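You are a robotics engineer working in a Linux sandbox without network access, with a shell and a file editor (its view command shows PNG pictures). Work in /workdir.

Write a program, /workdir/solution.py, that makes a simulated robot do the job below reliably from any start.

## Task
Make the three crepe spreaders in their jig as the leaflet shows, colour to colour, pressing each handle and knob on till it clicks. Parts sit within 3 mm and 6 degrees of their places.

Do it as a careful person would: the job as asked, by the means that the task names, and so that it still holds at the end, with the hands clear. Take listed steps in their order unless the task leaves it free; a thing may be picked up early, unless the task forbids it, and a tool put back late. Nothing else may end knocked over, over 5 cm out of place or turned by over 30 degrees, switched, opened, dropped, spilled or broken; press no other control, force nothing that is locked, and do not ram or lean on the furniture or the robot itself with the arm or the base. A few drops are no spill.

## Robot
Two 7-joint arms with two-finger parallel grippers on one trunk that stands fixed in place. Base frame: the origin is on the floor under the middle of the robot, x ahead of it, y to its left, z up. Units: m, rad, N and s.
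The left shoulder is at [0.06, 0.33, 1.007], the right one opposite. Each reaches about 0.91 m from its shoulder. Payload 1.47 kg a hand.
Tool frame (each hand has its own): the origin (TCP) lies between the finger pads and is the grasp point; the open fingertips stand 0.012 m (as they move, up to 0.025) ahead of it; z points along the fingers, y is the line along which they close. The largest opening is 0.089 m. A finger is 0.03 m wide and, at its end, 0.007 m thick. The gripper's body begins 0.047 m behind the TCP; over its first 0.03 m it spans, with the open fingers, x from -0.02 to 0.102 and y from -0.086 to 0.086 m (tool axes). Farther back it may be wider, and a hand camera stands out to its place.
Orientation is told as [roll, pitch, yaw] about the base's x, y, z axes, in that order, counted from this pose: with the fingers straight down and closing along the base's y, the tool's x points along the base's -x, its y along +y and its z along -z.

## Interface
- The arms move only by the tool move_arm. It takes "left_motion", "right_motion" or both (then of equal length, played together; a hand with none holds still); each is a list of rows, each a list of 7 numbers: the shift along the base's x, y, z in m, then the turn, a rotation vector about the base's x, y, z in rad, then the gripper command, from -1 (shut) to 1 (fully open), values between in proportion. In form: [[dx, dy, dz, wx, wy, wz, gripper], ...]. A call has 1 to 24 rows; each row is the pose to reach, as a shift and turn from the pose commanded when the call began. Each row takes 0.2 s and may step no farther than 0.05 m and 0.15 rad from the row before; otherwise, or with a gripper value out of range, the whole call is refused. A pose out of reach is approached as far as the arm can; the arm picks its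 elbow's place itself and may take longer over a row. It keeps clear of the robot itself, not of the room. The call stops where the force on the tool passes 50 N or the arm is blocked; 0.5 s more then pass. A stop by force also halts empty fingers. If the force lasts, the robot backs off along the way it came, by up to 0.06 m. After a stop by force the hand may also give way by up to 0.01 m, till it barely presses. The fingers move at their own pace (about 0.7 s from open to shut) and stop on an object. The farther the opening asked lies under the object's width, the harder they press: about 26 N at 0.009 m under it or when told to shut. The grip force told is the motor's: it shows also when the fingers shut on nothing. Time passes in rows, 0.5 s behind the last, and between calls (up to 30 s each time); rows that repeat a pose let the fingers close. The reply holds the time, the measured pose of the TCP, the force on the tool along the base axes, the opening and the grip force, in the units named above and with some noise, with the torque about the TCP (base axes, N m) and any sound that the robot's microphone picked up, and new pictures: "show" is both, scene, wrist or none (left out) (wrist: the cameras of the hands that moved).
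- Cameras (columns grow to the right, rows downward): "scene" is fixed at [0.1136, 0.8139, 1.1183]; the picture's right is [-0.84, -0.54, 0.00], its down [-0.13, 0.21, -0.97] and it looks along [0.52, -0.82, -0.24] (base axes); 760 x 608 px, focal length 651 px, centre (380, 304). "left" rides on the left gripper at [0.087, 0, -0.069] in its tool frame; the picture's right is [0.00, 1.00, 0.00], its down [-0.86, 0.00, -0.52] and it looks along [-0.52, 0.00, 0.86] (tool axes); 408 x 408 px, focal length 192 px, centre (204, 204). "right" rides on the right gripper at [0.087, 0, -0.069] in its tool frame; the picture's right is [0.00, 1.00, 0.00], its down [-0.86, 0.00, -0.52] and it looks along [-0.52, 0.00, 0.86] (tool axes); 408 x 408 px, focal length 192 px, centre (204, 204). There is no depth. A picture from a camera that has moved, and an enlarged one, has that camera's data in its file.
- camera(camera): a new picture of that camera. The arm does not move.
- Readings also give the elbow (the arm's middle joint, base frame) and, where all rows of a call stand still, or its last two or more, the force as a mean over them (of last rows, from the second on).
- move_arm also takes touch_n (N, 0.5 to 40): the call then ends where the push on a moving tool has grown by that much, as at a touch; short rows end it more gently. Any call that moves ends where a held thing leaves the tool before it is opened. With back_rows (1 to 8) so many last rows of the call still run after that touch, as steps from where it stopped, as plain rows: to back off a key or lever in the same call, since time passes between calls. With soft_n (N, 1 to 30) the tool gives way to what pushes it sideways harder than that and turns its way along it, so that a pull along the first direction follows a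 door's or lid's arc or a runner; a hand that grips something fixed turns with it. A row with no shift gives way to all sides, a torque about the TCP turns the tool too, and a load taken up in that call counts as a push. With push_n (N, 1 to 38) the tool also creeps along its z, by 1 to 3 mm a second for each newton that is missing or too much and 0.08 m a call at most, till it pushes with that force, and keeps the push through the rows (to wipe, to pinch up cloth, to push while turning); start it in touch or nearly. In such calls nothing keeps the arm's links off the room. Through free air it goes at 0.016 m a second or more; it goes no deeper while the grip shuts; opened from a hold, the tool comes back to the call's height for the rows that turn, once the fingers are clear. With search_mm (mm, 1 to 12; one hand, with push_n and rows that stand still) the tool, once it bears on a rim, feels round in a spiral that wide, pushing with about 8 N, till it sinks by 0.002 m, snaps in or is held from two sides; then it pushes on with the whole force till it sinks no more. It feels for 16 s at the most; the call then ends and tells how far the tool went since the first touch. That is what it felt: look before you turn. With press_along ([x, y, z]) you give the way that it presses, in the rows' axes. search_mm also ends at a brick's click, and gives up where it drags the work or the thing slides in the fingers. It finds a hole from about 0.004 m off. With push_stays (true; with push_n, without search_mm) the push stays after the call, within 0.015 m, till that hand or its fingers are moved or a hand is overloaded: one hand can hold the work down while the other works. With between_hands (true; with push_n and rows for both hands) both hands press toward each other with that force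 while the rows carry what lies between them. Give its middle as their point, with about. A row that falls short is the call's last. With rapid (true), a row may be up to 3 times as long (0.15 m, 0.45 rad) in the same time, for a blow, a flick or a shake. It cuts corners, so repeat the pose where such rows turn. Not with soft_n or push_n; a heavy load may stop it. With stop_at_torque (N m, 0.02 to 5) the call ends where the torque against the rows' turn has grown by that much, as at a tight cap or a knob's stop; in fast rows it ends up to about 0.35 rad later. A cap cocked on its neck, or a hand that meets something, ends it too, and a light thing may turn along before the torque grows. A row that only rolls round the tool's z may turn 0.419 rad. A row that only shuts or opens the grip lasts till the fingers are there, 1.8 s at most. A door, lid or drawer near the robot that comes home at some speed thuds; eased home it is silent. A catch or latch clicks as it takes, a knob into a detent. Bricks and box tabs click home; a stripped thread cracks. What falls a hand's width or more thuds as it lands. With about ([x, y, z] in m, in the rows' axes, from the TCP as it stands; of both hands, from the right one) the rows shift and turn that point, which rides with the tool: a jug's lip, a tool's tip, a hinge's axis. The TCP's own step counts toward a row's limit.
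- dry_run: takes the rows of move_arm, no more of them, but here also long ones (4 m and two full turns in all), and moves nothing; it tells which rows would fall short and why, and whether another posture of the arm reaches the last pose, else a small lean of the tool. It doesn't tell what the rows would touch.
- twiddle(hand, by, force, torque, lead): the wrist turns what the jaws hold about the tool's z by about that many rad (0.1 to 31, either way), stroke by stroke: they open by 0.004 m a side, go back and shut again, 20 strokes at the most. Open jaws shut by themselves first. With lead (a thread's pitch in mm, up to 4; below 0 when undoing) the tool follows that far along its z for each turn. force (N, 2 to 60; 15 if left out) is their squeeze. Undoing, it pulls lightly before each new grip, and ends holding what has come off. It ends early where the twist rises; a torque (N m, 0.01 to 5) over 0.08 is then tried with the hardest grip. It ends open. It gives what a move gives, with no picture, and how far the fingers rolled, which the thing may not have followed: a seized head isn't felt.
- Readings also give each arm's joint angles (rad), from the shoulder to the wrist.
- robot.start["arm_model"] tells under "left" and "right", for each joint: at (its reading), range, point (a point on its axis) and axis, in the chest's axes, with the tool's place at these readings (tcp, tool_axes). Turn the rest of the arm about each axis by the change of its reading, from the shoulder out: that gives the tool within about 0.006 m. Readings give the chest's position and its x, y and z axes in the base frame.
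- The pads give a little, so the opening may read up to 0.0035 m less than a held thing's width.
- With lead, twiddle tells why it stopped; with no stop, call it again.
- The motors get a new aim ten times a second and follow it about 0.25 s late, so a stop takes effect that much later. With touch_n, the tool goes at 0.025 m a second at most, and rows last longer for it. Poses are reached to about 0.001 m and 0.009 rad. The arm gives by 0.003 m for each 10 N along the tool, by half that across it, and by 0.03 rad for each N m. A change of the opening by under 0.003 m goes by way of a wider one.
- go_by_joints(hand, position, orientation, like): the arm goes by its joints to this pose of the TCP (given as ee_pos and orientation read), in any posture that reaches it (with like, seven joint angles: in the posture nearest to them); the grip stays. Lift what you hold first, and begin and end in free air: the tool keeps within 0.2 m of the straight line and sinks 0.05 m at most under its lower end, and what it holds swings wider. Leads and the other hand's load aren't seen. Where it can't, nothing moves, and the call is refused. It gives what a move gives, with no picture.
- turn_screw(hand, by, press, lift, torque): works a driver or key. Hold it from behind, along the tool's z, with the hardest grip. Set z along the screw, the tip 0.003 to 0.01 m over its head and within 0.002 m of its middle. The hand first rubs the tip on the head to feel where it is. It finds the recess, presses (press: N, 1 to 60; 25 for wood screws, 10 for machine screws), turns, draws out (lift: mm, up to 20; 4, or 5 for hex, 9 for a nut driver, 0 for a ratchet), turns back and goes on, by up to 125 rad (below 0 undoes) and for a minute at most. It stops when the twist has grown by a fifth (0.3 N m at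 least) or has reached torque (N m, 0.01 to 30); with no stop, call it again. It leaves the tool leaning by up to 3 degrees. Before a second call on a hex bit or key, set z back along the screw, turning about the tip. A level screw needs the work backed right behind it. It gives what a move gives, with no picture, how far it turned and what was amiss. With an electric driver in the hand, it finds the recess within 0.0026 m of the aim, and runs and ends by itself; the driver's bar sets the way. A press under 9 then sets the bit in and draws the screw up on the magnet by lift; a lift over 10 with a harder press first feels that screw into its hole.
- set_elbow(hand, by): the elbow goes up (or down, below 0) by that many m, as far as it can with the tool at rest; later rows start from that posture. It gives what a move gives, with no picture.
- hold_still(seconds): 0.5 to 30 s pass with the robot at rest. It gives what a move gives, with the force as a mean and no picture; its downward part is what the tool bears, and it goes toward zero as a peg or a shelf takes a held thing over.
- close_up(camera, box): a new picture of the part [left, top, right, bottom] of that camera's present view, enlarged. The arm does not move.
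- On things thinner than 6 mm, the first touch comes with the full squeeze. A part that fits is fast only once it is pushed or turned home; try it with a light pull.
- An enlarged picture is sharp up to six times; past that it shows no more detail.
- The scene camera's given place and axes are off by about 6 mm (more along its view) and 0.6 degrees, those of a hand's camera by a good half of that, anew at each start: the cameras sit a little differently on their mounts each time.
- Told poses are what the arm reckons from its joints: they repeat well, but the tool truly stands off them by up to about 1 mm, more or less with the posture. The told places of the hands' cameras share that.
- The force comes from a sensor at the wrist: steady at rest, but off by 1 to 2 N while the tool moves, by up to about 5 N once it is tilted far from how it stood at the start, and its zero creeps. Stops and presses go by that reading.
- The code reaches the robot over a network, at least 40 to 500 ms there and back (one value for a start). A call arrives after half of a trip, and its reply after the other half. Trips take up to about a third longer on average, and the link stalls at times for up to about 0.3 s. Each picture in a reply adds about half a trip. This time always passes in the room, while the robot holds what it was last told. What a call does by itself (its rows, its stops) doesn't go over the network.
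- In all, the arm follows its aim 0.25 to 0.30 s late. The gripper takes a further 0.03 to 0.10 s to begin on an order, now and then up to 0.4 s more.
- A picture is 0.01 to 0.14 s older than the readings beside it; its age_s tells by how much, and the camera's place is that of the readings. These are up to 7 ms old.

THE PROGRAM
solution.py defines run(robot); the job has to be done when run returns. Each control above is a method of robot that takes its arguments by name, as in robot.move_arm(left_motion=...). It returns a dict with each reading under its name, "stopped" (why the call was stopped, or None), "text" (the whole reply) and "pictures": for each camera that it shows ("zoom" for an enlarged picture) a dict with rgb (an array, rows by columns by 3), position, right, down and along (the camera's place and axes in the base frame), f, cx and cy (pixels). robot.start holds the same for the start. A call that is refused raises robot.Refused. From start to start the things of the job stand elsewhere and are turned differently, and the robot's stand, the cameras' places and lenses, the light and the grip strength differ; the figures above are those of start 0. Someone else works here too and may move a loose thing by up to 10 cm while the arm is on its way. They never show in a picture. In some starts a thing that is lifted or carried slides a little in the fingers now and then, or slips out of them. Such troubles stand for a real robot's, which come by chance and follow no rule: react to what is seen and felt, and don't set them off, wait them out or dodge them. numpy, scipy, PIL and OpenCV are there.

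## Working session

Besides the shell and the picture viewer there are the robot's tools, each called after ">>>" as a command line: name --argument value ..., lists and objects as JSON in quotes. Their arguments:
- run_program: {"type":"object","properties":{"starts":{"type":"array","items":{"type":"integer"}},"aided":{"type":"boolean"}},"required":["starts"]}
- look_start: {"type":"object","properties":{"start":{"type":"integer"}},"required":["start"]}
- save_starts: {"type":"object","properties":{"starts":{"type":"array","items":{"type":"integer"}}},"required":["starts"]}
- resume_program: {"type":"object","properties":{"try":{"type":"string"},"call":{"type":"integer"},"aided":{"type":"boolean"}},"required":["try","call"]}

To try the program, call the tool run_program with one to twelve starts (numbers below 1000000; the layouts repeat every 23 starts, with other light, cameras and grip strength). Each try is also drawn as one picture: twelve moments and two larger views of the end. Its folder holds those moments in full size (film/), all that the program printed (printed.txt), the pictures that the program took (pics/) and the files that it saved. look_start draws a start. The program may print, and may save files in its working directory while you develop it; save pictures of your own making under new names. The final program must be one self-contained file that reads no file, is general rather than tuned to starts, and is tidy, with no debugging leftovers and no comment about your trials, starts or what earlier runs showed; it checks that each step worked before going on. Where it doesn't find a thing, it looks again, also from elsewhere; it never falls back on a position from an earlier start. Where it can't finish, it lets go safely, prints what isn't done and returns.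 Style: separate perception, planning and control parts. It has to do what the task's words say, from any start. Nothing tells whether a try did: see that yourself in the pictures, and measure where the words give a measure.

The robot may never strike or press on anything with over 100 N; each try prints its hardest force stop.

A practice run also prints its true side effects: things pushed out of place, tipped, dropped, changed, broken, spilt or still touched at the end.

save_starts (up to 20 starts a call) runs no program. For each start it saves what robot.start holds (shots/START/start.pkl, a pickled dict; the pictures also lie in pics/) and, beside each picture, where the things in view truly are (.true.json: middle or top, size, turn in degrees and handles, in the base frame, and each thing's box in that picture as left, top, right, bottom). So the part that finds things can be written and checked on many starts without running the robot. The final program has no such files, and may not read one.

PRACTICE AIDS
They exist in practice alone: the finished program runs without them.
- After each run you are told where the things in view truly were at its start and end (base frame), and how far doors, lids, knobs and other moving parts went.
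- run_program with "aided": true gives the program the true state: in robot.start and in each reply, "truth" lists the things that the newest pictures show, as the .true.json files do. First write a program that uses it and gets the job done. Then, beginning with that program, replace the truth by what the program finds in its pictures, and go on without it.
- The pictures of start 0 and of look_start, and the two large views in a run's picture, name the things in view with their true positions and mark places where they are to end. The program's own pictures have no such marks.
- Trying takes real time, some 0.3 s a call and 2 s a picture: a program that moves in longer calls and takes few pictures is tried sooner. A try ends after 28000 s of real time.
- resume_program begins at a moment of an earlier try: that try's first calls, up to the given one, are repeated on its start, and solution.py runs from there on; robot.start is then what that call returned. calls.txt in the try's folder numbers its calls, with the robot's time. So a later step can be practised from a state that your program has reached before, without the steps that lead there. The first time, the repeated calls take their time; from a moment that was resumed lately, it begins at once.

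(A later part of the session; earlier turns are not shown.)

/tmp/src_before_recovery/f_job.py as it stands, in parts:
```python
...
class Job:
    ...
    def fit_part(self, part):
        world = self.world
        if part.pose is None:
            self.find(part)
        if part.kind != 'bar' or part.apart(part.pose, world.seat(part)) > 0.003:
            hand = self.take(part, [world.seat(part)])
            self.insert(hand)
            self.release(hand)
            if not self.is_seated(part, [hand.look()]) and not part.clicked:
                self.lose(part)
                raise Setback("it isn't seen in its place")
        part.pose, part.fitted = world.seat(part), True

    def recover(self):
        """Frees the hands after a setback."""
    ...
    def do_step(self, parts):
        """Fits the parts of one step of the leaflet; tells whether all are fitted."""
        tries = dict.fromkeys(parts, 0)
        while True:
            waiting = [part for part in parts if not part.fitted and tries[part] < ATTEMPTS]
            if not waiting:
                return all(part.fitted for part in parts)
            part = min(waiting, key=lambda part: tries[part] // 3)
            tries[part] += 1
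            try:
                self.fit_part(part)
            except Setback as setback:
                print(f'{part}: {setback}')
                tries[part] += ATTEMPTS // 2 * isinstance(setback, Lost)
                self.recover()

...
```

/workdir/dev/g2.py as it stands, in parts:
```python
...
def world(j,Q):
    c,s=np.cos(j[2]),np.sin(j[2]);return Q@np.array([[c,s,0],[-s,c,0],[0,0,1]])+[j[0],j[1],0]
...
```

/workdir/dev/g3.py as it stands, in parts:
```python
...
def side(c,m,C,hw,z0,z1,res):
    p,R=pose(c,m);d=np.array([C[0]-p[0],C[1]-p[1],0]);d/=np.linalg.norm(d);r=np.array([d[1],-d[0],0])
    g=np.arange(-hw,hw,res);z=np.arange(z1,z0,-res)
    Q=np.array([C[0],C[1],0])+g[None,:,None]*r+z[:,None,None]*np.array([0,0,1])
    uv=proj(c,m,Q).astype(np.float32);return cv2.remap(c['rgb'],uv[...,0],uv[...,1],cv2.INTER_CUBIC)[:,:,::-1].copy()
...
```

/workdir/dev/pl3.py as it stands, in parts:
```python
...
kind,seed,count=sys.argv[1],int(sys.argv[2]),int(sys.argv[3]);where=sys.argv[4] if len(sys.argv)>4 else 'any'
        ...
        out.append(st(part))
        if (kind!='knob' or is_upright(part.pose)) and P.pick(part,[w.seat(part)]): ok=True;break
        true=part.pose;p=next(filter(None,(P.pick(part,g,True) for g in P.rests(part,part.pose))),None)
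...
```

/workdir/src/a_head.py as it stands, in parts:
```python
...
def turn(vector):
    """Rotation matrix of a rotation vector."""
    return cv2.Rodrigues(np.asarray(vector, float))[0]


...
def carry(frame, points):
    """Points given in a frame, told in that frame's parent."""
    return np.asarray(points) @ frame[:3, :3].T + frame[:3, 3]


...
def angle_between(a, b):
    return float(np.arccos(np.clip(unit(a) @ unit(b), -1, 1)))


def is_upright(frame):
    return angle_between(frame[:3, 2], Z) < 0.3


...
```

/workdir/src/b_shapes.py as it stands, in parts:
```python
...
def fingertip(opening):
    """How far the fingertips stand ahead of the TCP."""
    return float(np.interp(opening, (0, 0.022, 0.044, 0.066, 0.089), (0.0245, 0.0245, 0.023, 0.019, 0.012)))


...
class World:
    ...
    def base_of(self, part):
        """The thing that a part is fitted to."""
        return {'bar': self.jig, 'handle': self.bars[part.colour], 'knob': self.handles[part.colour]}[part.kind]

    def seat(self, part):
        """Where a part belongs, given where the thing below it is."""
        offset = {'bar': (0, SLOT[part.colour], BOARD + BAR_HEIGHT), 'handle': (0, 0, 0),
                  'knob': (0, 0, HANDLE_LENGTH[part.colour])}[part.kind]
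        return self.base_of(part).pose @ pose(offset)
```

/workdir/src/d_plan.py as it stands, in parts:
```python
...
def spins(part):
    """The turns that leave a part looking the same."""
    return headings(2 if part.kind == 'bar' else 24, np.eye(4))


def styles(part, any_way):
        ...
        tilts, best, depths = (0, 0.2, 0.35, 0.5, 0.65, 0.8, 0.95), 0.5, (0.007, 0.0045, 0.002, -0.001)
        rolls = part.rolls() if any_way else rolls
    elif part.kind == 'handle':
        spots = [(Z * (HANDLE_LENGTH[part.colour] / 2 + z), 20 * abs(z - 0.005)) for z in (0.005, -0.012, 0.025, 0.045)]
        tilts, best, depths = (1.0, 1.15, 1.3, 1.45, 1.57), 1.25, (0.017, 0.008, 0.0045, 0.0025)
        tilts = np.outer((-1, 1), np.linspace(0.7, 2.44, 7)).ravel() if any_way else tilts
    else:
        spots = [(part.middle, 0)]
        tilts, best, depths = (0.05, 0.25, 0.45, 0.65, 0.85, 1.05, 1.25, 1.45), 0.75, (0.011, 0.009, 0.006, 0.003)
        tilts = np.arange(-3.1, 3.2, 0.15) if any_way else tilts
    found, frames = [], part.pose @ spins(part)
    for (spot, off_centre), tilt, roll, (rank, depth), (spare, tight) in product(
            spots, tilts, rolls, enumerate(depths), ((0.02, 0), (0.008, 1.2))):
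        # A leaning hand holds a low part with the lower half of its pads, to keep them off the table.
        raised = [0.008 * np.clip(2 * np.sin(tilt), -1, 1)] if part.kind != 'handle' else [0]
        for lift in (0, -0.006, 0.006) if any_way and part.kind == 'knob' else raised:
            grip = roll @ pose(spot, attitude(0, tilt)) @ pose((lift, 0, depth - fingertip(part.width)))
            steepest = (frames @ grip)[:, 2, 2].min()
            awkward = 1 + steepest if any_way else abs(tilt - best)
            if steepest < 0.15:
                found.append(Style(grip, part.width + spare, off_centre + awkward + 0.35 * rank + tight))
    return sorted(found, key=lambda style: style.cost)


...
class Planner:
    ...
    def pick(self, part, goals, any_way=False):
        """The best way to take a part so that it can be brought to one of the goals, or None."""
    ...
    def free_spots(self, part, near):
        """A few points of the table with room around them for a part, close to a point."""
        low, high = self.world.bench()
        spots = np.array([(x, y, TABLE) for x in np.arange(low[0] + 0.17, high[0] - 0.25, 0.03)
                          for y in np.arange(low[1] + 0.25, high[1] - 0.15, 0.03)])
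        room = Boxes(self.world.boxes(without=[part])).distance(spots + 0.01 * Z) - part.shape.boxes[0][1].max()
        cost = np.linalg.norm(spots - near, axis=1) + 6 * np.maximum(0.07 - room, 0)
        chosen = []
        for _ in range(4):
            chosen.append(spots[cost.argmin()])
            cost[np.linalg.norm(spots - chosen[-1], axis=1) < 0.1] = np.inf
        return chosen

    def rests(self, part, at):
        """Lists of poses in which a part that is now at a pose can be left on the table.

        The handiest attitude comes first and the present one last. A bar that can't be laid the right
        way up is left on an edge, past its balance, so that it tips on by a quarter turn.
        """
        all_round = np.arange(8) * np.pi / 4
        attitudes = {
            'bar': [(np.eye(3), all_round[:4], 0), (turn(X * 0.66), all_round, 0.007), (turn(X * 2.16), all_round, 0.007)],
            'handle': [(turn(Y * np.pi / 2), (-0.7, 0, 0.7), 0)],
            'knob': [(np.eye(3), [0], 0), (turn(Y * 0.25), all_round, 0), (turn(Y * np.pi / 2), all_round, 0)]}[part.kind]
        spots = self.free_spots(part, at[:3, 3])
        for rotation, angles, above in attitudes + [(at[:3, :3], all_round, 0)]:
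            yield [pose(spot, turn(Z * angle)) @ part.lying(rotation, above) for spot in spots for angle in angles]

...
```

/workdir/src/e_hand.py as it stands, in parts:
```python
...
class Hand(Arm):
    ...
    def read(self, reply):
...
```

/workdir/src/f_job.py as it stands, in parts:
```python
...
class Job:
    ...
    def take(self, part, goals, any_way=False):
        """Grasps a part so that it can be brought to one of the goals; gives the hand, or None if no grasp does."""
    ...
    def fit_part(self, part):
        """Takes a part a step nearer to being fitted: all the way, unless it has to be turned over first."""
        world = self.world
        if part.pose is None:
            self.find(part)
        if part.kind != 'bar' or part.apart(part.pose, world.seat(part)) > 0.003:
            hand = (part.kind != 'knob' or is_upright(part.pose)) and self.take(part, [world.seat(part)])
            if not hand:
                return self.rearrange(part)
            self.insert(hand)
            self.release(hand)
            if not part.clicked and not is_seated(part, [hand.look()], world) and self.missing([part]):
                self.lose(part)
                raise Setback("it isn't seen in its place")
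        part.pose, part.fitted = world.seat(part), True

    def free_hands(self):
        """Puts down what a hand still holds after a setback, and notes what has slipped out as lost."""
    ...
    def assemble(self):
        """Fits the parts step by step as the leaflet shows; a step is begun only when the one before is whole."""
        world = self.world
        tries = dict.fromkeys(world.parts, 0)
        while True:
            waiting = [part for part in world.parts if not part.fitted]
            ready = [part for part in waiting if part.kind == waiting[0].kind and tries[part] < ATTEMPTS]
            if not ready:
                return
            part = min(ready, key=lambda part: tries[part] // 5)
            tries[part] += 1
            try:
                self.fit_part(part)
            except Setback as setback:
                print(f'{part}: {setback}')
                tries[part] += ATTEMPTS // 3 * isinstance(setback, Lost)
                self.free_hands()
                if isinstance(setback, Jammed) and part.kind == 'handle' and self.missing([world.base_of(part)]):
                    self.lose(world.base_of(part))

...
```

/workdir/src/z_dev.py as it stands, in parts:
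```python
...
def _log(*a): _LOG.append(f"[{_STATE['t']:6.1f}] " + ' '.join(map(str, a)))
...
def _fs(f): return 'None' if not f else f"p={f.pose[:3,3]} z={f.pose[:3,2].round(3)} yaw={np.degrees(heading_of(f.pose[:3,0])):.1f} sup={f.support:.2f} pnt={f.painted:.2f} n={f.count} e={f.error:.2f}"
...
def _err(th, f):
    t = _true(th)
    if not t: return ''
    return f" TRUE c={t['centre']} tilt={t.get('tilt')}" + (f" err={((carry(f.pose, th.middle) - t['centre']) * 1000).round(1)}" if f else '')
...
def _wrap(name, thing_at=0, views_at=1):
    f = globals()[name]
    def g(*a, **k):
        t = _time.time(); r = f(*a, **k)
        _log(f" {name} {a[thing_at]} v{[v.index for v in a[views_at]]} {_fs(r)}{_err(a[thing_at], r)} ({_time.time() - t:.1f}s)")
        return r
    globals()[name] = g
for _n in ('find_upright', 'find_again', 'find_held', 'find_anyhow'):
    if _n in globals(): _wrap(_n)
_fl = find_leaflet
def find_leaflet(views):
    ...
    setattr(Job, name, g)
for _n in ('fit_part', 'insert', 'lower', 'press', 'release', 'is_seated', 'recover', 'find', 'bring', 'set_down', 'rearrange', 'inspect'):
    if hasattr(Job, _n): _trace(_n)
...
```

```bash
cd /workdir; python3 - <<'E'
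def sub(s,a,b):
    assert s.count(a)==1,(s.count(a),a); return s.replace(a,b)
p='src/d_plan.py';s=open(p).read()
s=sub(s,"(0.05, 0.25, 0.45, 0.65, 0.85, 1.05, 1.25, 1.45), 0.75,","(0.05, 0.25, 0.45, 0.65, 0.85, 1.05, 1.25, 1.4, 1.55), 0.75,")
s=sub(s,"""        tilts = np.arange(-3.1, 3.2, 0.15) if any_way else tilts
""","""        tilts = np.arange(-3.1, 3.2, 0.2) if any_way else tilts
        best = best if is_upright(part.pose) else 1.35
""")
s=sub(s,"""    found, frames = [], part.pose @ spins(part)
""","""    found, frames = [], part.pose @ spins(part)
    squat = part.kind == 'bar' or (part.kind == 'knob' and is_upright(part.pose))
""")
s=sub(s,"""        # A leaning hand holds a low part with the lower half of its pads, to keep them off the table.
        raised = [0.008 * np.clip(2 * np.sin(tilt), -1, 1)] if part.kind != 'handle' else [0]
        for lift in (0, -0.006, 0.006) if any_way and part.kind == 'knob' else raised:
""","""        # A leaning hand holds a squat part with the lower half of its pads, to keep them off the table.
        raised = 0.008 * np.clip(2 * np.sin(tilt), -1, 1) * squat
        for lift in (0, -0.006, 0.006) if any_way and part.kind == 'knob' else (raised,):
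""")
s=sub(s,"""        all_round = np.arange(8) * np.pi / 4
""","""        all_round, lying = np.arange(8) * np.pi / 4, (turn(Y * np.pi / 2), (-0.7, 0, 0.7), 0)
""")
s=sub(s,"""            'handle': [(turn(Y * np.pi / 2), (-0.7, 0, 0.7), 0)],
            'knob': [(np.eye(3), [0], 0), (turn(Y * 0.25), all_round, 0), (turn(Y * np.pi / 2), all_round, 0)]}[part.kind]
""","""            'handle': [lying],
            'knob': [(np.eye(3), [0], 0), lying] if is_upright(at) else [lying]}[part.kind]
""")
s=sub(s,"np.arange(low[0] + 0.17, high[0] - 0.25, 0.03)","np.arange(low[0] + 0.17, high[0] - 0.36, 0.03)")
open(p,'w').write(s)
p='src/f_job.py';s=open(p).read()
s=sub(s,"hand = (part.kind != 'knob' or is_upright(part.pose)) and self.take(part, [world.seat(part)])\n            if not hand:","hand = self.take(part, [world.seat(part)])\n            if hand is None:")
open(p,'w').write(s)
p='dev/pl3.py';s=open(p).read()
s=sub(s,"if (kind!='knob' or is_upright(part.pose)) and P.pick(part,[w.seat(part)]): ok=True;break","p=P.pick(part,[w.seat(part)])\n        if p: ok=True;out.append(f'-> {p.arm.side[0]}+{(p.opening-part.width)*1000:.0f} d{(p.grip[:3,2]@(p.grip[:3,3]-part.middle)+fingertip(part.width))*1000:.0f} tau{angle_between(p.grip[:3,2],-Z):.2f}');break")
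open(p,'w').write(s)
p='src/z_dev.py';s=open(p).read()
s=sub(s,"""        _log(f" {name} {a[thing_at]} v{[v.index for v in a[views_at]]} {_fs(r)}{_err(a[thing_at], r)} ({_time.time() - t:.1f}s)")
""","""        th = a[2].base_of(a[0]) if name == 'find_base' else a[thing_at]
        _log(f" {name} {th} v{[v.index for v in a[views_at]]} {r if name == 'is_seated' else _fs(r) + _err(th, r)} ({_time.time() - t:.1f}s)")
""")
s=sub(s,"""for _n in ('find_upright', 'find_again', 'find_held', 'find_anyhow'):
    if _n in globals(): _wrap(_n)
""","""for _n in ('find_upright', 'find_again', 'find_held', 'find_anyhow', 'find_base', 'find_bare_bar', 'is_seated'): _wrap(_n)
_wrap('fit_turned_knob', 0, 2)
_fsi = fit_sightings
def fit_sightings(part, sightings, world):
    r = _fsi(part, sightings, world); _log(' fit_sightings', part, None if r is None else (carry(r, part.middle), r[:3, 2].round(3)), _err(part, None)); return r
""")
s=sub(s,"('fit_part', 'insert', 'lower', 'press', 'release', 'is_seated', 'recover', 'find', 'bring', 'set_down', 'rearrange', 'inspect')","('fit_part', 'insert', 'lower', 'release', 'free_hands', 'find', 'bring', 'set_down', 'rearrange', 'missing', 'shove')")
open(p,'w').write(s)
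p='dev/res.py';s=open(p).read()
s=sub(s,"self.recover()","self.free_hands()");open(p,'w').write(s)
E
export OMP_NUM_THREADS=1 OPENBLAS_NUM_THREADS=1; (timeout 400 python3 dev/pl3.py knob 0 20 > /tmp/p1.txt 2>&1 & (timeout 200 python3 dev/pl3.py handle 0 16; timeout 200 python3 dev/pl3.py bar 0 16) > /tmp/p2.txt 2>&1; wait); cat /tmp/p1.txt /tmp/p2.txt | cut -c1-200
```

```text
0 19 green knob OK (0.635,-0.328,0.754 t149 h-2.5) r+20 d9 t90 (0.500,-0.350,0.753 t90 h-0.7) -> r+20 d11 tau1.55 1s
1 10 green knob OK (0.696,-0.251,0.754 t149 h2.1) r+20 d9 t90 (0.440,-0.050,0.753 t90 h0.7) -> r+20 d11 tau1.55 3s
2 19 red knob OK (0.588,-0.235,0.754 t149 h1.2) r+20 d9 t90 (0.590,-0.230,0.753 t90 h0.0) -> r+20 d9 tau1.40 1s
3 18 red knob OK (0.645,-0.217,0.753 t90 h3.0) -> r+20 d9 tau1.40 1s
4 16 blue knob OK (0.622,-0.169,0.754 t149 h-1.2) r+20 d9 t90 (0.560,-0.230,0.753 t90 h0.0) -> r+20 d9 tau1.40 2s
5 15 blue knob OK (0.657,-0.114,0.765 t90 h2.6) ball r+20 d6 t90 (0.590,-0.230,0.753 t90 h0.7) -> r+20 d9 tau1.40 9s
6 10 green knob OK (0.713,-0.368,0.753 t90 h-1.1) -> r+20 d11 tau1.55 0s
7 21 green knob FAIL (0.605,-0.059,0.765 t90 h0.0) ball 9s
8 16 red knob OK (0.792,-0.022,0.753 t90 h1.2) r+20 d9 t90 (0.560,0.220,0.753 t90 h0.7) -> l+20 d9 tau1.40 1s
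9 9 blue knob OK (0.637,-0.110,0.765 t90 h0.0) ball r+20 d6 t90 (0.560,-0.230,0.753 t90 h0.0) -> r+20 d9 tau1.40 7s
10 17 blue knob OK (0.750,-0.197,0.753 t90 h-2.0) ball r+20 d11 t90 (0.560,-0.230,0.753 t90 h-0.7) -> r+20 d11 tau1.55 2s
11 3 red knob OK (0.586,-0.039,0.765 t90 h0.4) r+8 d3 t90 (0.440,-0.050,0.753 t90 h0.7) -> r+20 d11 tau1.55 3s
12 14 red knob OK (0.460,-0.029,0.753 t90 h0.7) -> r+20 d9 tau1.40 0s
13 20 blue knob OK (0.890,-0.179,0.753 t90 h0.5) r+20 d9 t90 (0.680,-0.200,0.753 t90 h0.7) -> r+20 d9 tau1.40 1s
14 3 blue knob OK (0.559,-0.357,0.754 t149 h-1.5) r+20 d9 t90 (0.560,-0.350,0.753 t90 h0.0) -> r+20 d11 tau1.55 2s
15 21 blue knob OK (0.564,-0.185,0.753 t90 h-1.8) -> l+20 d11 tau1.55 1s
16 12 green knob FAIL (0.645,-0.047,0.765 t90 h1.0) ball 8s
17 17 blue knob OK (0.768,-0.265,0.753 t90 h2.7) -> r+20 d6 tau1.25 13s
18 20 green knob OK (0.691,-0.123,0.766 t180 h-2.2) r+20 d3 t90 (0.500,-0.230,0.753 t90 h-0.7) -> r+20 d9 tau1.40 4s
19 13 green knob FAIL (0.654,-0.050,0.765 t90 h-1.4) ball 8s
0 19 green handle OK (0.751,-0.171,0.748 t90 h-2.5) -> r+20 d5 tau1.30 0s
1 10 green handle OK (0.653,-0.063,0.780 t90 h-1.1) -> r+20 d1 tau1.30 2s
2 19 red handle FAIL (0.671,-0.302,0.747 t90 h1.2) 0s
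3 18 red handle OK (0.724,-0.277,0.773 t90 h3.0) -> r+20 d6 tau1.15 1s
4 16 blue handle OK (0.728,-0.184,0.761 t90 h-1.2) -> r+20 d6 tau1.30 0s
5 15 blue handle OK (0.637,-0.113,0.781 t90 h2.6) -> r+20 d6 tau1.30 3s
6 10 green handle OK (0.530,-0.155,0.780 t90 h-2.0) -> l+20 d15 tau1.30 1s
7 21 green handle OK (0.640,-0.061,0.774 t90 h0.0) -> l+20 d6 tau1.30 0s
8 16 red handle OK (0.586,0.065,0.773 t90 h2.7) -> r+20 d6 tau1.30 0s
9 9 blue handle OK (0.637,-0.172,0.775 t90 h-0.9) -> r+20 d15 tau1.30 1s
10 17 blue handle OK (0.642,-0.205,0.761 t90 h-2.0) -> l+20 d7 tau1.45 0s
11 3 red handle OK (0.735,-0.155,0.747 t90 h0.4) r+8 d5 t90 (0.440,-0.290,0.746 t90 h0.7) -> r+20 d2 tau1.45 1s
12 14 red handle OK (0.679,0.094,0.779 t90 h-2.1) -> r+20 d-11 tau1.15 2s
13 20 blue handle OK (0.672,-0.114,0.781 t90 h-2.4) -> r+20 d6 tau1.30 6s
14 3 blue handle OK (0.636,-0.342,0.749 t90 h-1.5) -> r+20 d-4 tau1.30 0s
15 21 blue handle OK (0.601,-0.161,0.781 t90 h-1.8) -> l+20 d15 tau1.30 2s
0 19 green bar OK (0.556,0.206,0.750 t180 h-2.5) l+8 d-1 t124 (0.560,0.340,0.752 t90 h-2.4) l+8 d5 t38 (0.560,0.340,0.750 t0 h-2.4) -> l+20 d4 tau0.50 4s
1 10 green bar OK (0.644,-0.057,0.764 t90 h-1.1) l+8 d5 t38 (0.410,-0.050,0.750 t0 h-0.8) -> l+20 d4 tau0.50 2s
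2 19 red bar OK (0.664,0.173,0.778 t90 h1.2) l+8 d5 t38 (0.590,0.430,0.750 t0 h0.8) -> l+20 d4 tau0.50 2s
3 18 red bar OK (0.697,0.242,0.778 t90 h3.0) l+8 d5 t38 (0.680,0.430,0.750 t0 h3.1) -> l+20 d4 tau0.50 2s
4 16 blue bar OK (0.694,0.152,0.778 t90 h-1.2) l+8 d5 t38 (0.500,0.310,0.750 t0 h-1.6) -> r+20 d4 tau0.50 2s
5 15 blue bar OK (0.626,0.024,0.784 t90 h2.6) l+8 d5 t38 (0.620,0.310,0.750 t0 h3.1) -> l+20 d4 tau0.50 3s
6 10 green bar OK (0.410,-0.067,0.752 t90 h-2.0) r+8 d5 t38 (0.410,-0.050,0.750 t0 h-1.6) -> l+20 d4 tau0.50 3s
7 21 green bar OK (0.618,-0.012,0.776 t180 h0.0) l+8 d-1 t124 (0.560,-0.260,0.752 t90 h0.0) r+8 d5 t38 (0.560,-0.260,0.750 t0 h0.0) -> r+20 d4 tau0.50 4s
8 16 red bar OK (0.586,0.075,0.778 t90 h2.7) l+8 d5 t38 (0.410,0.070,0.750 t0 h3.1) -> l+20 d4 tau0.50 2s
9 9 blue bar OK (0.535,0.194,0.762 t180 h-0.9) l+8 d-1 t124 (0.530,0.310,0.752 t90 h-0.8) l+8 d5 t38 (0.530,0.310,0.750 t0 h-0.8) -> l+20 d4 tau0.50 4s
10 17 blue bar OK (0.625,0.167,0.782 t0 h-2.0) -> l+20 d4 tau0.50 0s
11 3 red bar OK (0.742,0.175,0.776 t180 h0.4) l+8 d-1 t124 (0.500,0.280,0.752 t90 h0.8) l+8 d5 t38 (0.500,0.280,0.750 t0 h0.8) -> l+20 d4 tau0.50 3s
12 14 red bar OK (0.660,0.130,0.764 t90 h-2.1) l+8 d5 t38 (0.530,0.340,0.750 t0 h-2.4) -> l+20 d4 tau0.50 2s
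13 20 blue bar OK (0.639,-0.057,0.782 t180 h-2.4) r+8 d-1 t124 (0.410,0.250,0.752 t90 h-2.4) r+8 d5 t38 (0.410,0.250,0.750 t0 h-2.4) -> r+20 d4 tau0.50 5s
14 3 blue bar OK (0.596,0.051,0.784 t90 h-1.5) l+8 d5 t38 (0.620,0.310,0.750 t0 h-1.6) -> l+20 d4 tau0.50 2s
15 21 blue bar OK (0.584,-0.061,0.782 t0 h-1.8) -> r+20 d4 tau0.50 0s
```

```bash
cd /workdir && ls && wc -l src/* && cat build.sh && cat src/a_head.py src/b_shapes.py
```

```text
build.sh
dev
pics
runs
shots
solution.py
src
start0
  122 src/a_head.py
  282 src/b_shapes.py
  467 src/c_percept.py
  453 src/d_plan.py
  127 src/e_hand.py
  452 src/f_job.py
   94 src/z_dev.py
 1997 total
#!/bin/bash
cd /workdir
if [ "$1" = final ]; then cat src/[a-y]_*.py > solution.py; else cat src/[a-z]_*.py $1 > solution.py; fi
python3 -m py_compile solution.py && rm -rf __pycache__ && wc -l solution.py
"""Assemble three crepe spreaders in their jig: first the bars, then the handles, then the knobs.

Parts of the program:
  shapes      what the things look like and how much room they take
  perception  finds the things in the hand cameras' pictures and fits their outlines
  planning    chooses grasps and clear paths with a model of the arms
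  control     moves the hands, and checks every step by sight, force and sound

Poses are 4 x 4 matrices in the base frame. Units: m, rad, N.
"""
import re
from collections import namedtuple
from contextlib import suppress
from itertools import islice, product

import cv2
import numpy as np
from scipy.optimize import least_squares
from scipy.spatial.transform import Rotation

# ======================================================================================
# Geometry
# ======================================================================================

X, Y, Z = np.eye(3)


def turn(vector):
    """Rotation matrix of a rotation vector."""
    return cv2.Rodrigues(np.asarray(vector, float))[0]


def turn_vector(matrix):
    return Rotation.from_matrix(matrix).as_rotvec()


def pose(position=(0, 0, 0), rotation=None):
    result = np.eye(4)
    result[:3, 3] = position
    if rotation is not None:
        result[:3, :3] = rotation
    return result


def inverse(frame):
    return pose(-frame[:3, 3] @ frame[:3, :3], frame[:3, :3].T)


def carry(frame, points):
    """Points given in a frame, told in that frame's parent."""
    return np.asarray(points) @ frame[:3, :3].T + frame[:3, 3]


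def shifted(frame, shift):
    return pose(frame[:3, 3] + shift, frame[:3, :3])


def unit(vectors):
    return vectors / (np.linalg.norm(vectors, axis=-1, keepdims=True) + 1e-12)


def wrap(angle):
    return (angle + np.pi) % (2 * np.pi) - np.pi


def heading_of(vector):
    return np.arctan2(vector[1], vector[0])


def angle_between(a, b):
    return float(np.arccos(np.clip(unit(a) @ unit(b), -1, 1)))


def is_upright(frame):
    return angle_between(frame[:3, 2], Z) < 0.3


def ramp(value, low, high):
    return np.clip((value - low) / (high - low), 0, 1)


class Boxes:
    """A set of turned boxes, each a frame and three half sizes."""

    def __init__(self, boxes):
        boxes = list(boxes)
        frames = np.array([frame for frame, _ in boxes]).reshape(-1, 4, 4)
        self.half = np.array([half for _, half in boxes]).reshape(-1, 3)
        self.axes = frames[:, :3, :3].transpose(1, 0, 2).reshape(3, -1)
        self.offset = np.einsum('bi,bij->bj', frames[:, :3, 3], frames[:, :3, :3])

    def local(self, points):
        return (points @ self.axes).reshape(len(points), -1, 3) - self.offset

    def distance(self, points):
        """Signed distance of each point from the nearest box."""
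        if not len(self.half):
            return np.ones(len(points))
        over = np.abs(self.local(points)) - self.half
        outside = np.sqrt(np.square(np.maximum(over, 0)).sum(-1))
        return (outside + np.minimum(over.max(-1), 0)).min(1)

    def hide(self, eye, points):
        """Whether a box lies between the eye and each point."""
        if not len(self.half) or not len(points):
            return np.zeros(len(points), bool)
        start = self.local(eye[None])
        way = self.local(points + 0.002 * unit(eye - points)) - start + 1e-12
        a, b = (-self.half - start) / way, (self.half - start) / way
        enter, leave = np.minimum(a, b).max(-1), np.maximum(a, b).min(-1)
        return ((enter < leave) & (enter < 1) & (leave > 0)).any(1)


def box(low, high):
    low, high = np.minimum(low, high), np.maximum(low, high)
    return pose((low + high) / 2), (high - low) / 2


def placed(frame, boxes):
    return [(frame @ inner, half) for inner, half in boxes]


# ======================================================================================
# Shapes
#
# A part's z points up when it is assembled, and its origin is where it meets the part
# below: the middle of a bar's top, a handle's lower shoulder, a knob's base.
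# ======================================================================================

RED, GREEN, BLUE, WOOD, DARK = range(5)
COLOURS = {RED: 'red', GREEN: 'green', BLUE: 'blue'}

TABLE = 0.74
BENCH_HALF = (0.4, 0.6)
BOARD = 0.012
BOARD_HALF = (0.115, 0.135)
CRADLE_TOP = 0.026
SLOT = {RED: 0.085, GREEN: 0.0, BLUE: -0.085}
STAND_HALF = (0.08, 0.03)
STAND_TOP = 0.022
LEAFLET_WIDTH, LEAFLET_HEIGHT, LEAFLET_LEAN = 0.427, 0.295, 0.43

BAR_WIDTH, BAR_HEIGHT = 0.022, 0.020
BAR_LENGTH = {RED: 0.12, GREEN: 0.15, BLUE: 0.18}
HOLE_RADIUS = {RED: 0.0041, GREEN: 0.0051, BLUE: 0.0061}
DOT_RADIUS, DOT_INSET = 0.0055, 0.014

HANDLE_LENGTH = {RED: 0.12, GREEN: 0.14, BLUE: 0.16}
HANDLE_RADIUS = {RED: 0.0065, GREEN: 0.0075, BLUE: 0.0085}
TENON, PEG = 0.012, 0.010
BAND = (0.034, 0.018)

KNOB_PROFILE = ((0.0, 0.0094), (0.003, 0.0115), (0.009, 0.013), (0.019, 0.013),
                (0.024, 0.0114), (0.0275, 0.0079), (0.029, 0.0036))
KNOB_RADIUS, KNOB_HEIGHT, KNOB_MIDDLE = 0.013, 0.029, 0.0145

FULL_OPENING = 0.0888
CAMERA_MOUNT = np.array([0.087, 0, -0.069])

Ring = namedtuple('Ring', 'points tangent inward facing paint')


class Shape:
    """What is known of a thing before it is seen, in its own frame.

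    pieces   convex point sets with their paint; together they give the outline
    rings    painted or drilled circles on the surface
    band     (low z, high z, paint) of a stretch of the outline with another paint
    anchors  (point, paint): the middles of its patches of colour
    probes   (x, y, z, radius, paint): points for a quick test of a guessed pose
    boxes    the room it takes as an obstacle
    balls    (x, y, z, radius): the room it takes when it is carried
    """

    def __init__(self, pieces=(), rings=(), band=None, anchors=(), probes=(), boxes=(), balls=()):
        self.pieces, self.rings, self.band = list(pieces), list(rings), band
        self.anchors = [(np.array(point, float), paint) for point, paint in anchors]
        self.probes = np.array(probes, float).reshape(-1, 5)
        self.boxes = list(boxes)
        self.balls = np.array(balls, float).reshape(-1, 4)


def spokes(count):
    angles = np.arange(count) * 2 * np.pi / count
    return np.column_stack([np.cos(angles), np.sin(angles), np.zeros(count)])


def lathe(profile):
    return np.vstack([spokes(48) * radius + Z * z for z, radius in profile])


def flat_ring(centre, radius, paint, facing=Z):
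    out = spokes(24)
    return Ring(out * radius + centre, np.cross(Z, out), -out, np.tile(facing, (24, 1)), paint)


def round_ring(z, radius, inward, paint):
    out = spokes(48)
    return Ring(out * radius + Z * z, np.cross(Z, out), np.tile(inward, (48, 1)), out, paint)


def bar_shape(colour):
    half = np.array([BAR_LENGTH[colour], BAR_WIDTH, BAR_HEIGHT]) / 2
    middle, edge = -Z * half[2], 0.002
    ball = unit(np.array([d for d in product((0, 1, 2), repeat=3) if any(d)], float))
    body = np.vstack([(half - edge + edge * ball) * signs for signs in product((-1, 1), repeat=3)])
    dots = [X * side * (half[0] - DOT_INSET) for side in (-1, 1)]
    spine = np.linspace(0.014, half[0] - 0.026, 4)
    return Shape(
        pieces=[(body + middle, WOOD)],
        rings=[flat_ring(dot, DOT_RADIUS, colour) for dot in dots]
        + [flat_ring(-0.0015 * Z, HOLE_RADIUS[colour], DARK)],
        anchors=[(dots[1], colour)],
        probes=[(*dot, 0, colour) for dot in dots for _ in range(4)]
        + [(side * x, 0, -0.006, 0.012, WOOD) for x in spine for side in (-1, 1)],
        boxes=[(pose(middle), half)],
        balls=[(x, y, z, 0.005) for x in np.linspace(0.004 - half[0], half[0] - 0.004, 19)
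               for y in (-0.0065, 0.0065) for z in (-0.015, -0.005)])


def handle_shape(colour):
    length, radius = HANDLE_LENGTH[colour], HANDLE_RADIUS[colour]
    tenon, peg = radius - 0.0027, radius - 0.0035
    low, high = length - BAND[0], length - BAND[1]
    spine = [*np.linspace(0.005, low - 0.008, 10), length - 0.011, length - 0.005]
    return Shape(
        pieces=[(lathe([(0, radius), (length, radius)]), WOOD),
                (lathe([(-TENON, tenon - 0.001), (0.0015 - TENON, tenon), (0, tenon)]), WOOD),
                (lathe([(length, peg), (length + PEG - 0.0015, peg), (length + PEG, peg - 0.001)]), WOOD)],
        rings=[round_ring(low, radius, Z, colour), round_ring(high, radius, -Z, colour)],
        band=(low, high, colour),
        anchors=[(Z * (low + high) / 2, colour)],
        probes=[(0, 0, z, radius, WOOD) for z in spine]
        + [(0, 0, z, 0, colour) for z in np.linspace(low + 0.004, high - 0.004, 3)],
        boxes=[box((-radius, -radius, -TENON), (radius, radius, length + PEG))],
        balls=[(0, 0, z, radius) for z in np.linspace(radius, length + PEG - radius, 16)]
        + [(0, 0, tenon - TENON, tenon)])


def knob_shape(colour):
    return Shape(
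        pieces=[(lathe(KNOB_PROFILE), colour)],
        anchors=[(Z * KNOB_MIDDLE, colour)],
        probes=[(*(0.008 * spoke + Z * KNOB_MIDDLE), 0, colour) for spoke in spokes(8)],
        boxes=[box((-0.012, -0.012, 0), (0.012, 0.012, KNOB_HEIGHT))],
        balls=[(0, 0, z, KNOB_RADIUS) for z in (KNOB_RADIUS, KNOB_HEIGHT - KNOB_RADIUS)])


def jig_shape():
    """A board with a U-shaped cradle for each end of each bar; origin on the table, x along the bars."""
    pieces, anchors, probes = [], [], []
    boxes = [box((-BOARD_HALF[0], -BOARD_HALF[1], 0), (*BOARD_HALF, BOARD))]
    width, side_wall, end_wall, depth, chamfer = 0.0187, 0.007, 0.0087, 0.0293, 0.0025

    def section(wall):
        return [(0, BOARD), (0, CRADLE_TOP), (wall - chamfer, CRADLE_TOP),
                (wall, CRADLE_TOP - chamfer), (wall, BOARD)]

    for colour, end in product(COLOURS, (-1, 1)):
        x, y = BAR_LENGTH[colour] / 2 + 0.0093, SLOT[colour]
        walls = [[(end * (x - d), y + side * width, z) for side in (-1, 1) for d, z in section(end_wall)]]
        walls += [[(end * (x - e), y + side * (width - d), z)
                   for e in (end_wall, depth) for d, z in section(side_wall)] for side in (-1, 1)]
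        for wall in map(np.array, walls):
            pieces.append((wall, colour))
            boxes.append(box(wall.min(0), wall.max(0)))
            probes.append((*wall.mean(0), 0, colour))
        anchors.append(((end * (x - 0.012), y, 0.021), colour))
    return Shape(pieces=pieces, anchors=anchors, probes=probes, boxes=boxes)


def leaflet_shape():
    """A card that leans back along x; origin in the middle of its lower edge."""
    face = pose(rotation=turn(Y * LEAFLET_LEAN))
    card = box((-0.002, -LEAFLET_WIDTH / 2, 0), (0.03, LEAFLET_WIDTH / 2, LEAFLET_HEIGHT))
    foot = box((0.02, -LEAFLET_WIDTH / 2, 0), (0.16, LEAFLET_WIDTH / 2, 0.03))
    return Shape(boxes=placed(face, [card]) + [foot])


def stand_shape():
    return Shape(boxes=[box((-STAND_HALF[0], -STAND_HALF[1], 0), (*STAND_HALF, STAND_TOP))])


def fingertip(opening):
    """How far the fingertips stand ahead of the TCP."""
    return float(np.interp(opening, (0, 0.022, 0.044, 0.066, 0.089), (0.0245, 0.0245, 0.023, 0.019, 0.012)))


def gripper_boxes(opening):
    """The parts of a gripper that its own camera sees, in the tool frame."""
    inner, tip = opening / 2 - 0.0007, fingertip(opening)
    boxes = [box((-0.026, -0.052, -0.09), (0.029, 0.052, -0.046))]
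    for side in (-1, 1):
        boxes.append(box((-0.016, side * inner, tip - 0.04), (0.016, side * (inner + 0.013), tip + 0.001)))
        boxes.append(box((-0.013, side * (inner + 0.002), -0.05), (0.013, side * (inner + 0.05), tip - 0.034)))
    return boxes


def gripper_balls(opening):
    """Balls that fill a gripper, in the tool frame: those of the fingers, and all others."""
    inner, tip = opening / 2, fingertip(opening)
    knuckle = 0.052 + 0.42 * opening
    fingers, body = [], []
    for side in (-1, 1):
        fingers += [(x, side * (inner + 0.0035), tip - z, 0.0035)
                    for x in np.linspace(-0.0115, 0.0115, 5) for z in (0.0035, 0.01, 0.018, 0.027, 0.036)]
        fingers += [(x, side * (inner + 0.008), tip - z, 0.005) for x in (-0.004, 0.004) for z in (0.012, 0.022, 0.032)]
        body += [(0, side * y, z, 0.01) for y, z in np.linspace(
            (inner + 0.012, tip - 0.043), (knuckle - 0.01, tip - 0.072), 4)]
    body += [(0, y, -0.07, 0.026) for y in (-0.028, -0.01, 0.01, 0.028)]
    body += [(x, y, -0.057, 0.011) for x in (-0.015, 0.015) for y in (-0.04, -0.02, 0, 0.02, 0.04)]
    body += [(0, y, z, 0.036) for y in (-0.016, 0.016) for z in (-0.095, -0.125)]
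    body += [(0, 0, -0.165, 0.045), (0, 0.045, -0.165, 0.014), (0, -0.045, -0.165, 0.014), (0, 0, -0.205, 0.046)]
    body += [(-0.05, y, z, 0.016) for y in (-0.009, 0.009) for z in (-0.09, -0.11)]
    body += [(0.092, 0, -0.08, 0.023), (0.07, 0, -0.098, 0.01), (0.05, 0, -0.112, 0.01)]
    return np.array(fingers), np.array(body)


class Thing:
    """A thing on the table, and where it was last seen (None if that isn't known)."""

    def __init__(self, kind, shape, colour=None):
        self.kind, self.shape, self.colour = kind, shape, colour
        self.pose = None
        self.last_seen = np.array([0.6, 0.0, TABLE])
        self.fitted = self.clicked = False

    def __str__(self):
        return self.kind if self.colour is None else f'{COLOURS[self.colour]} {self.kind}'

    @property
    def middle(self):
        """The middle of the thing in its own frame."""
        return self.shape.boxes[0][0][:3, 3]

    @property
    def width(self):
        return {'bar': BAR_WIDTH, 'handle': 2 * HANDLE_RADIUS[self.colour], 'knob': 2 * KNOB_RADIUS}[self.kind]

    def turned(self, at, rotation):
        """The pose with the thing's middle where it is at another, and the given rotation."""
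        return pose(carry(at, self.middle), rotation) @ pose(-self.middle)

    def lying(self, rotation, height):
        """The pose in which the thing, so turned, rests at a height with its middle over the origin."""
        frame = self.turned(pose(-self.middle), rotation)
        lowest = (carry(frame, self.shape.balls[:, :3])[:, 2] - self.shape.balls[:, 3]).min()
        return shifted(frame, Z * (height - lowest))

    def rolls(self):
        """The quarter turns of a bar about its length."""
        return [self.turned(np.eye(4), turn(X * k * np.pi / 2)) for k in range(4)]

    def apart(self, a, b):
        """How far the thing's ends move between two poses, not counting turns that leave it the same."""
        half = self.shape.boxes[0][1]
        ends = self.middle + np.outer((-1, 1), np.eye(3)[half.argmax()] * half.max())
        orders = (ends, ends[::-1]) if self.kind == 'bar' else (ends,)
        moved = min(np.linalg.norm(carry(a, ends) - carry(b, order), axis=1).max() for order in orders)
        return max(moved, np.linalg.norm(a[:3, 2] - b[:3, 2]) * half.min())


class World:
    def __init__(self):
        self.jig = Thing('jig', jig_shape())
        self.leaflet = Thing('leaflet', leaflet_shape())
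        self.stand = Thing('stand', stand_shape())
        self.bars = {c: Thing('bar', bar_shape(c), c) for c in COLOURS}
        self.handles = {c: Thing('handle', handle_shape(c), c) for c in COLOURS}
        self.knobs = {c: Thing('knob', knob_shape(c), c) for c in COLOURS}
        self.parts = [*self.bars.values(), *self.handles.values(), *self.knobs.values()]

    def boxes(self, without=()):
        return [item for thing in (self.jig, self.leaflet, self.stand, *self.parts)
                if thing.pose is not None and thing not in without
                for item in placed(thing.pose, thing.shape.boxes)]

    def place_stand(self):
        """Notes the stand under the three handles, while they still make a row in it."""
        if all(handle.pose is not None for handle in self.handles.values()):
            feet = sorted((handle.pose[:2, 3] for handle in self.handles.values()), key=lambda foot: foot[1])
            self.stand.pose = pose((*np.mean(feet, 0), TABLE), turn(Z * heading_of(feet[-1] - feet[0])))

    def bench(self):
        """The low and high corners of the bench's top; the jig is screwed to its middle."""
        middle = self.jig.pose[:2, 3]
        return middle - BENCH_HALF, middle + BENCH_HALF

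    def walls(self):
        """The walls along the bench's right and far sides."""
        (_, right), (far, _) = self.bench()
        return [box((-1, right - 1, 0), (2, right, 2)), box((far, -2, 0), (far + 1, 2, 2))]

    def base_of(self, part):
        """The thing that a part is fitted to."""
        return {'bar': self.jig, 'handle': self.bars[part.colour], 'knob': self.handles[part.colour]}[part.kind]

    def seat(self, part):
        """Where a part belongs, given where the thing below it is."""
        offset = {'bar': (0, SLOT[part.colour], BOARD + BAR_HEIGHT), 'handle': (0, 0, 0),
                  'knob': (0, 0, HANDLE_LENGTH[part.colour])}[part.kind]
        return self.base_of(part).pose @ pose(offset)
```

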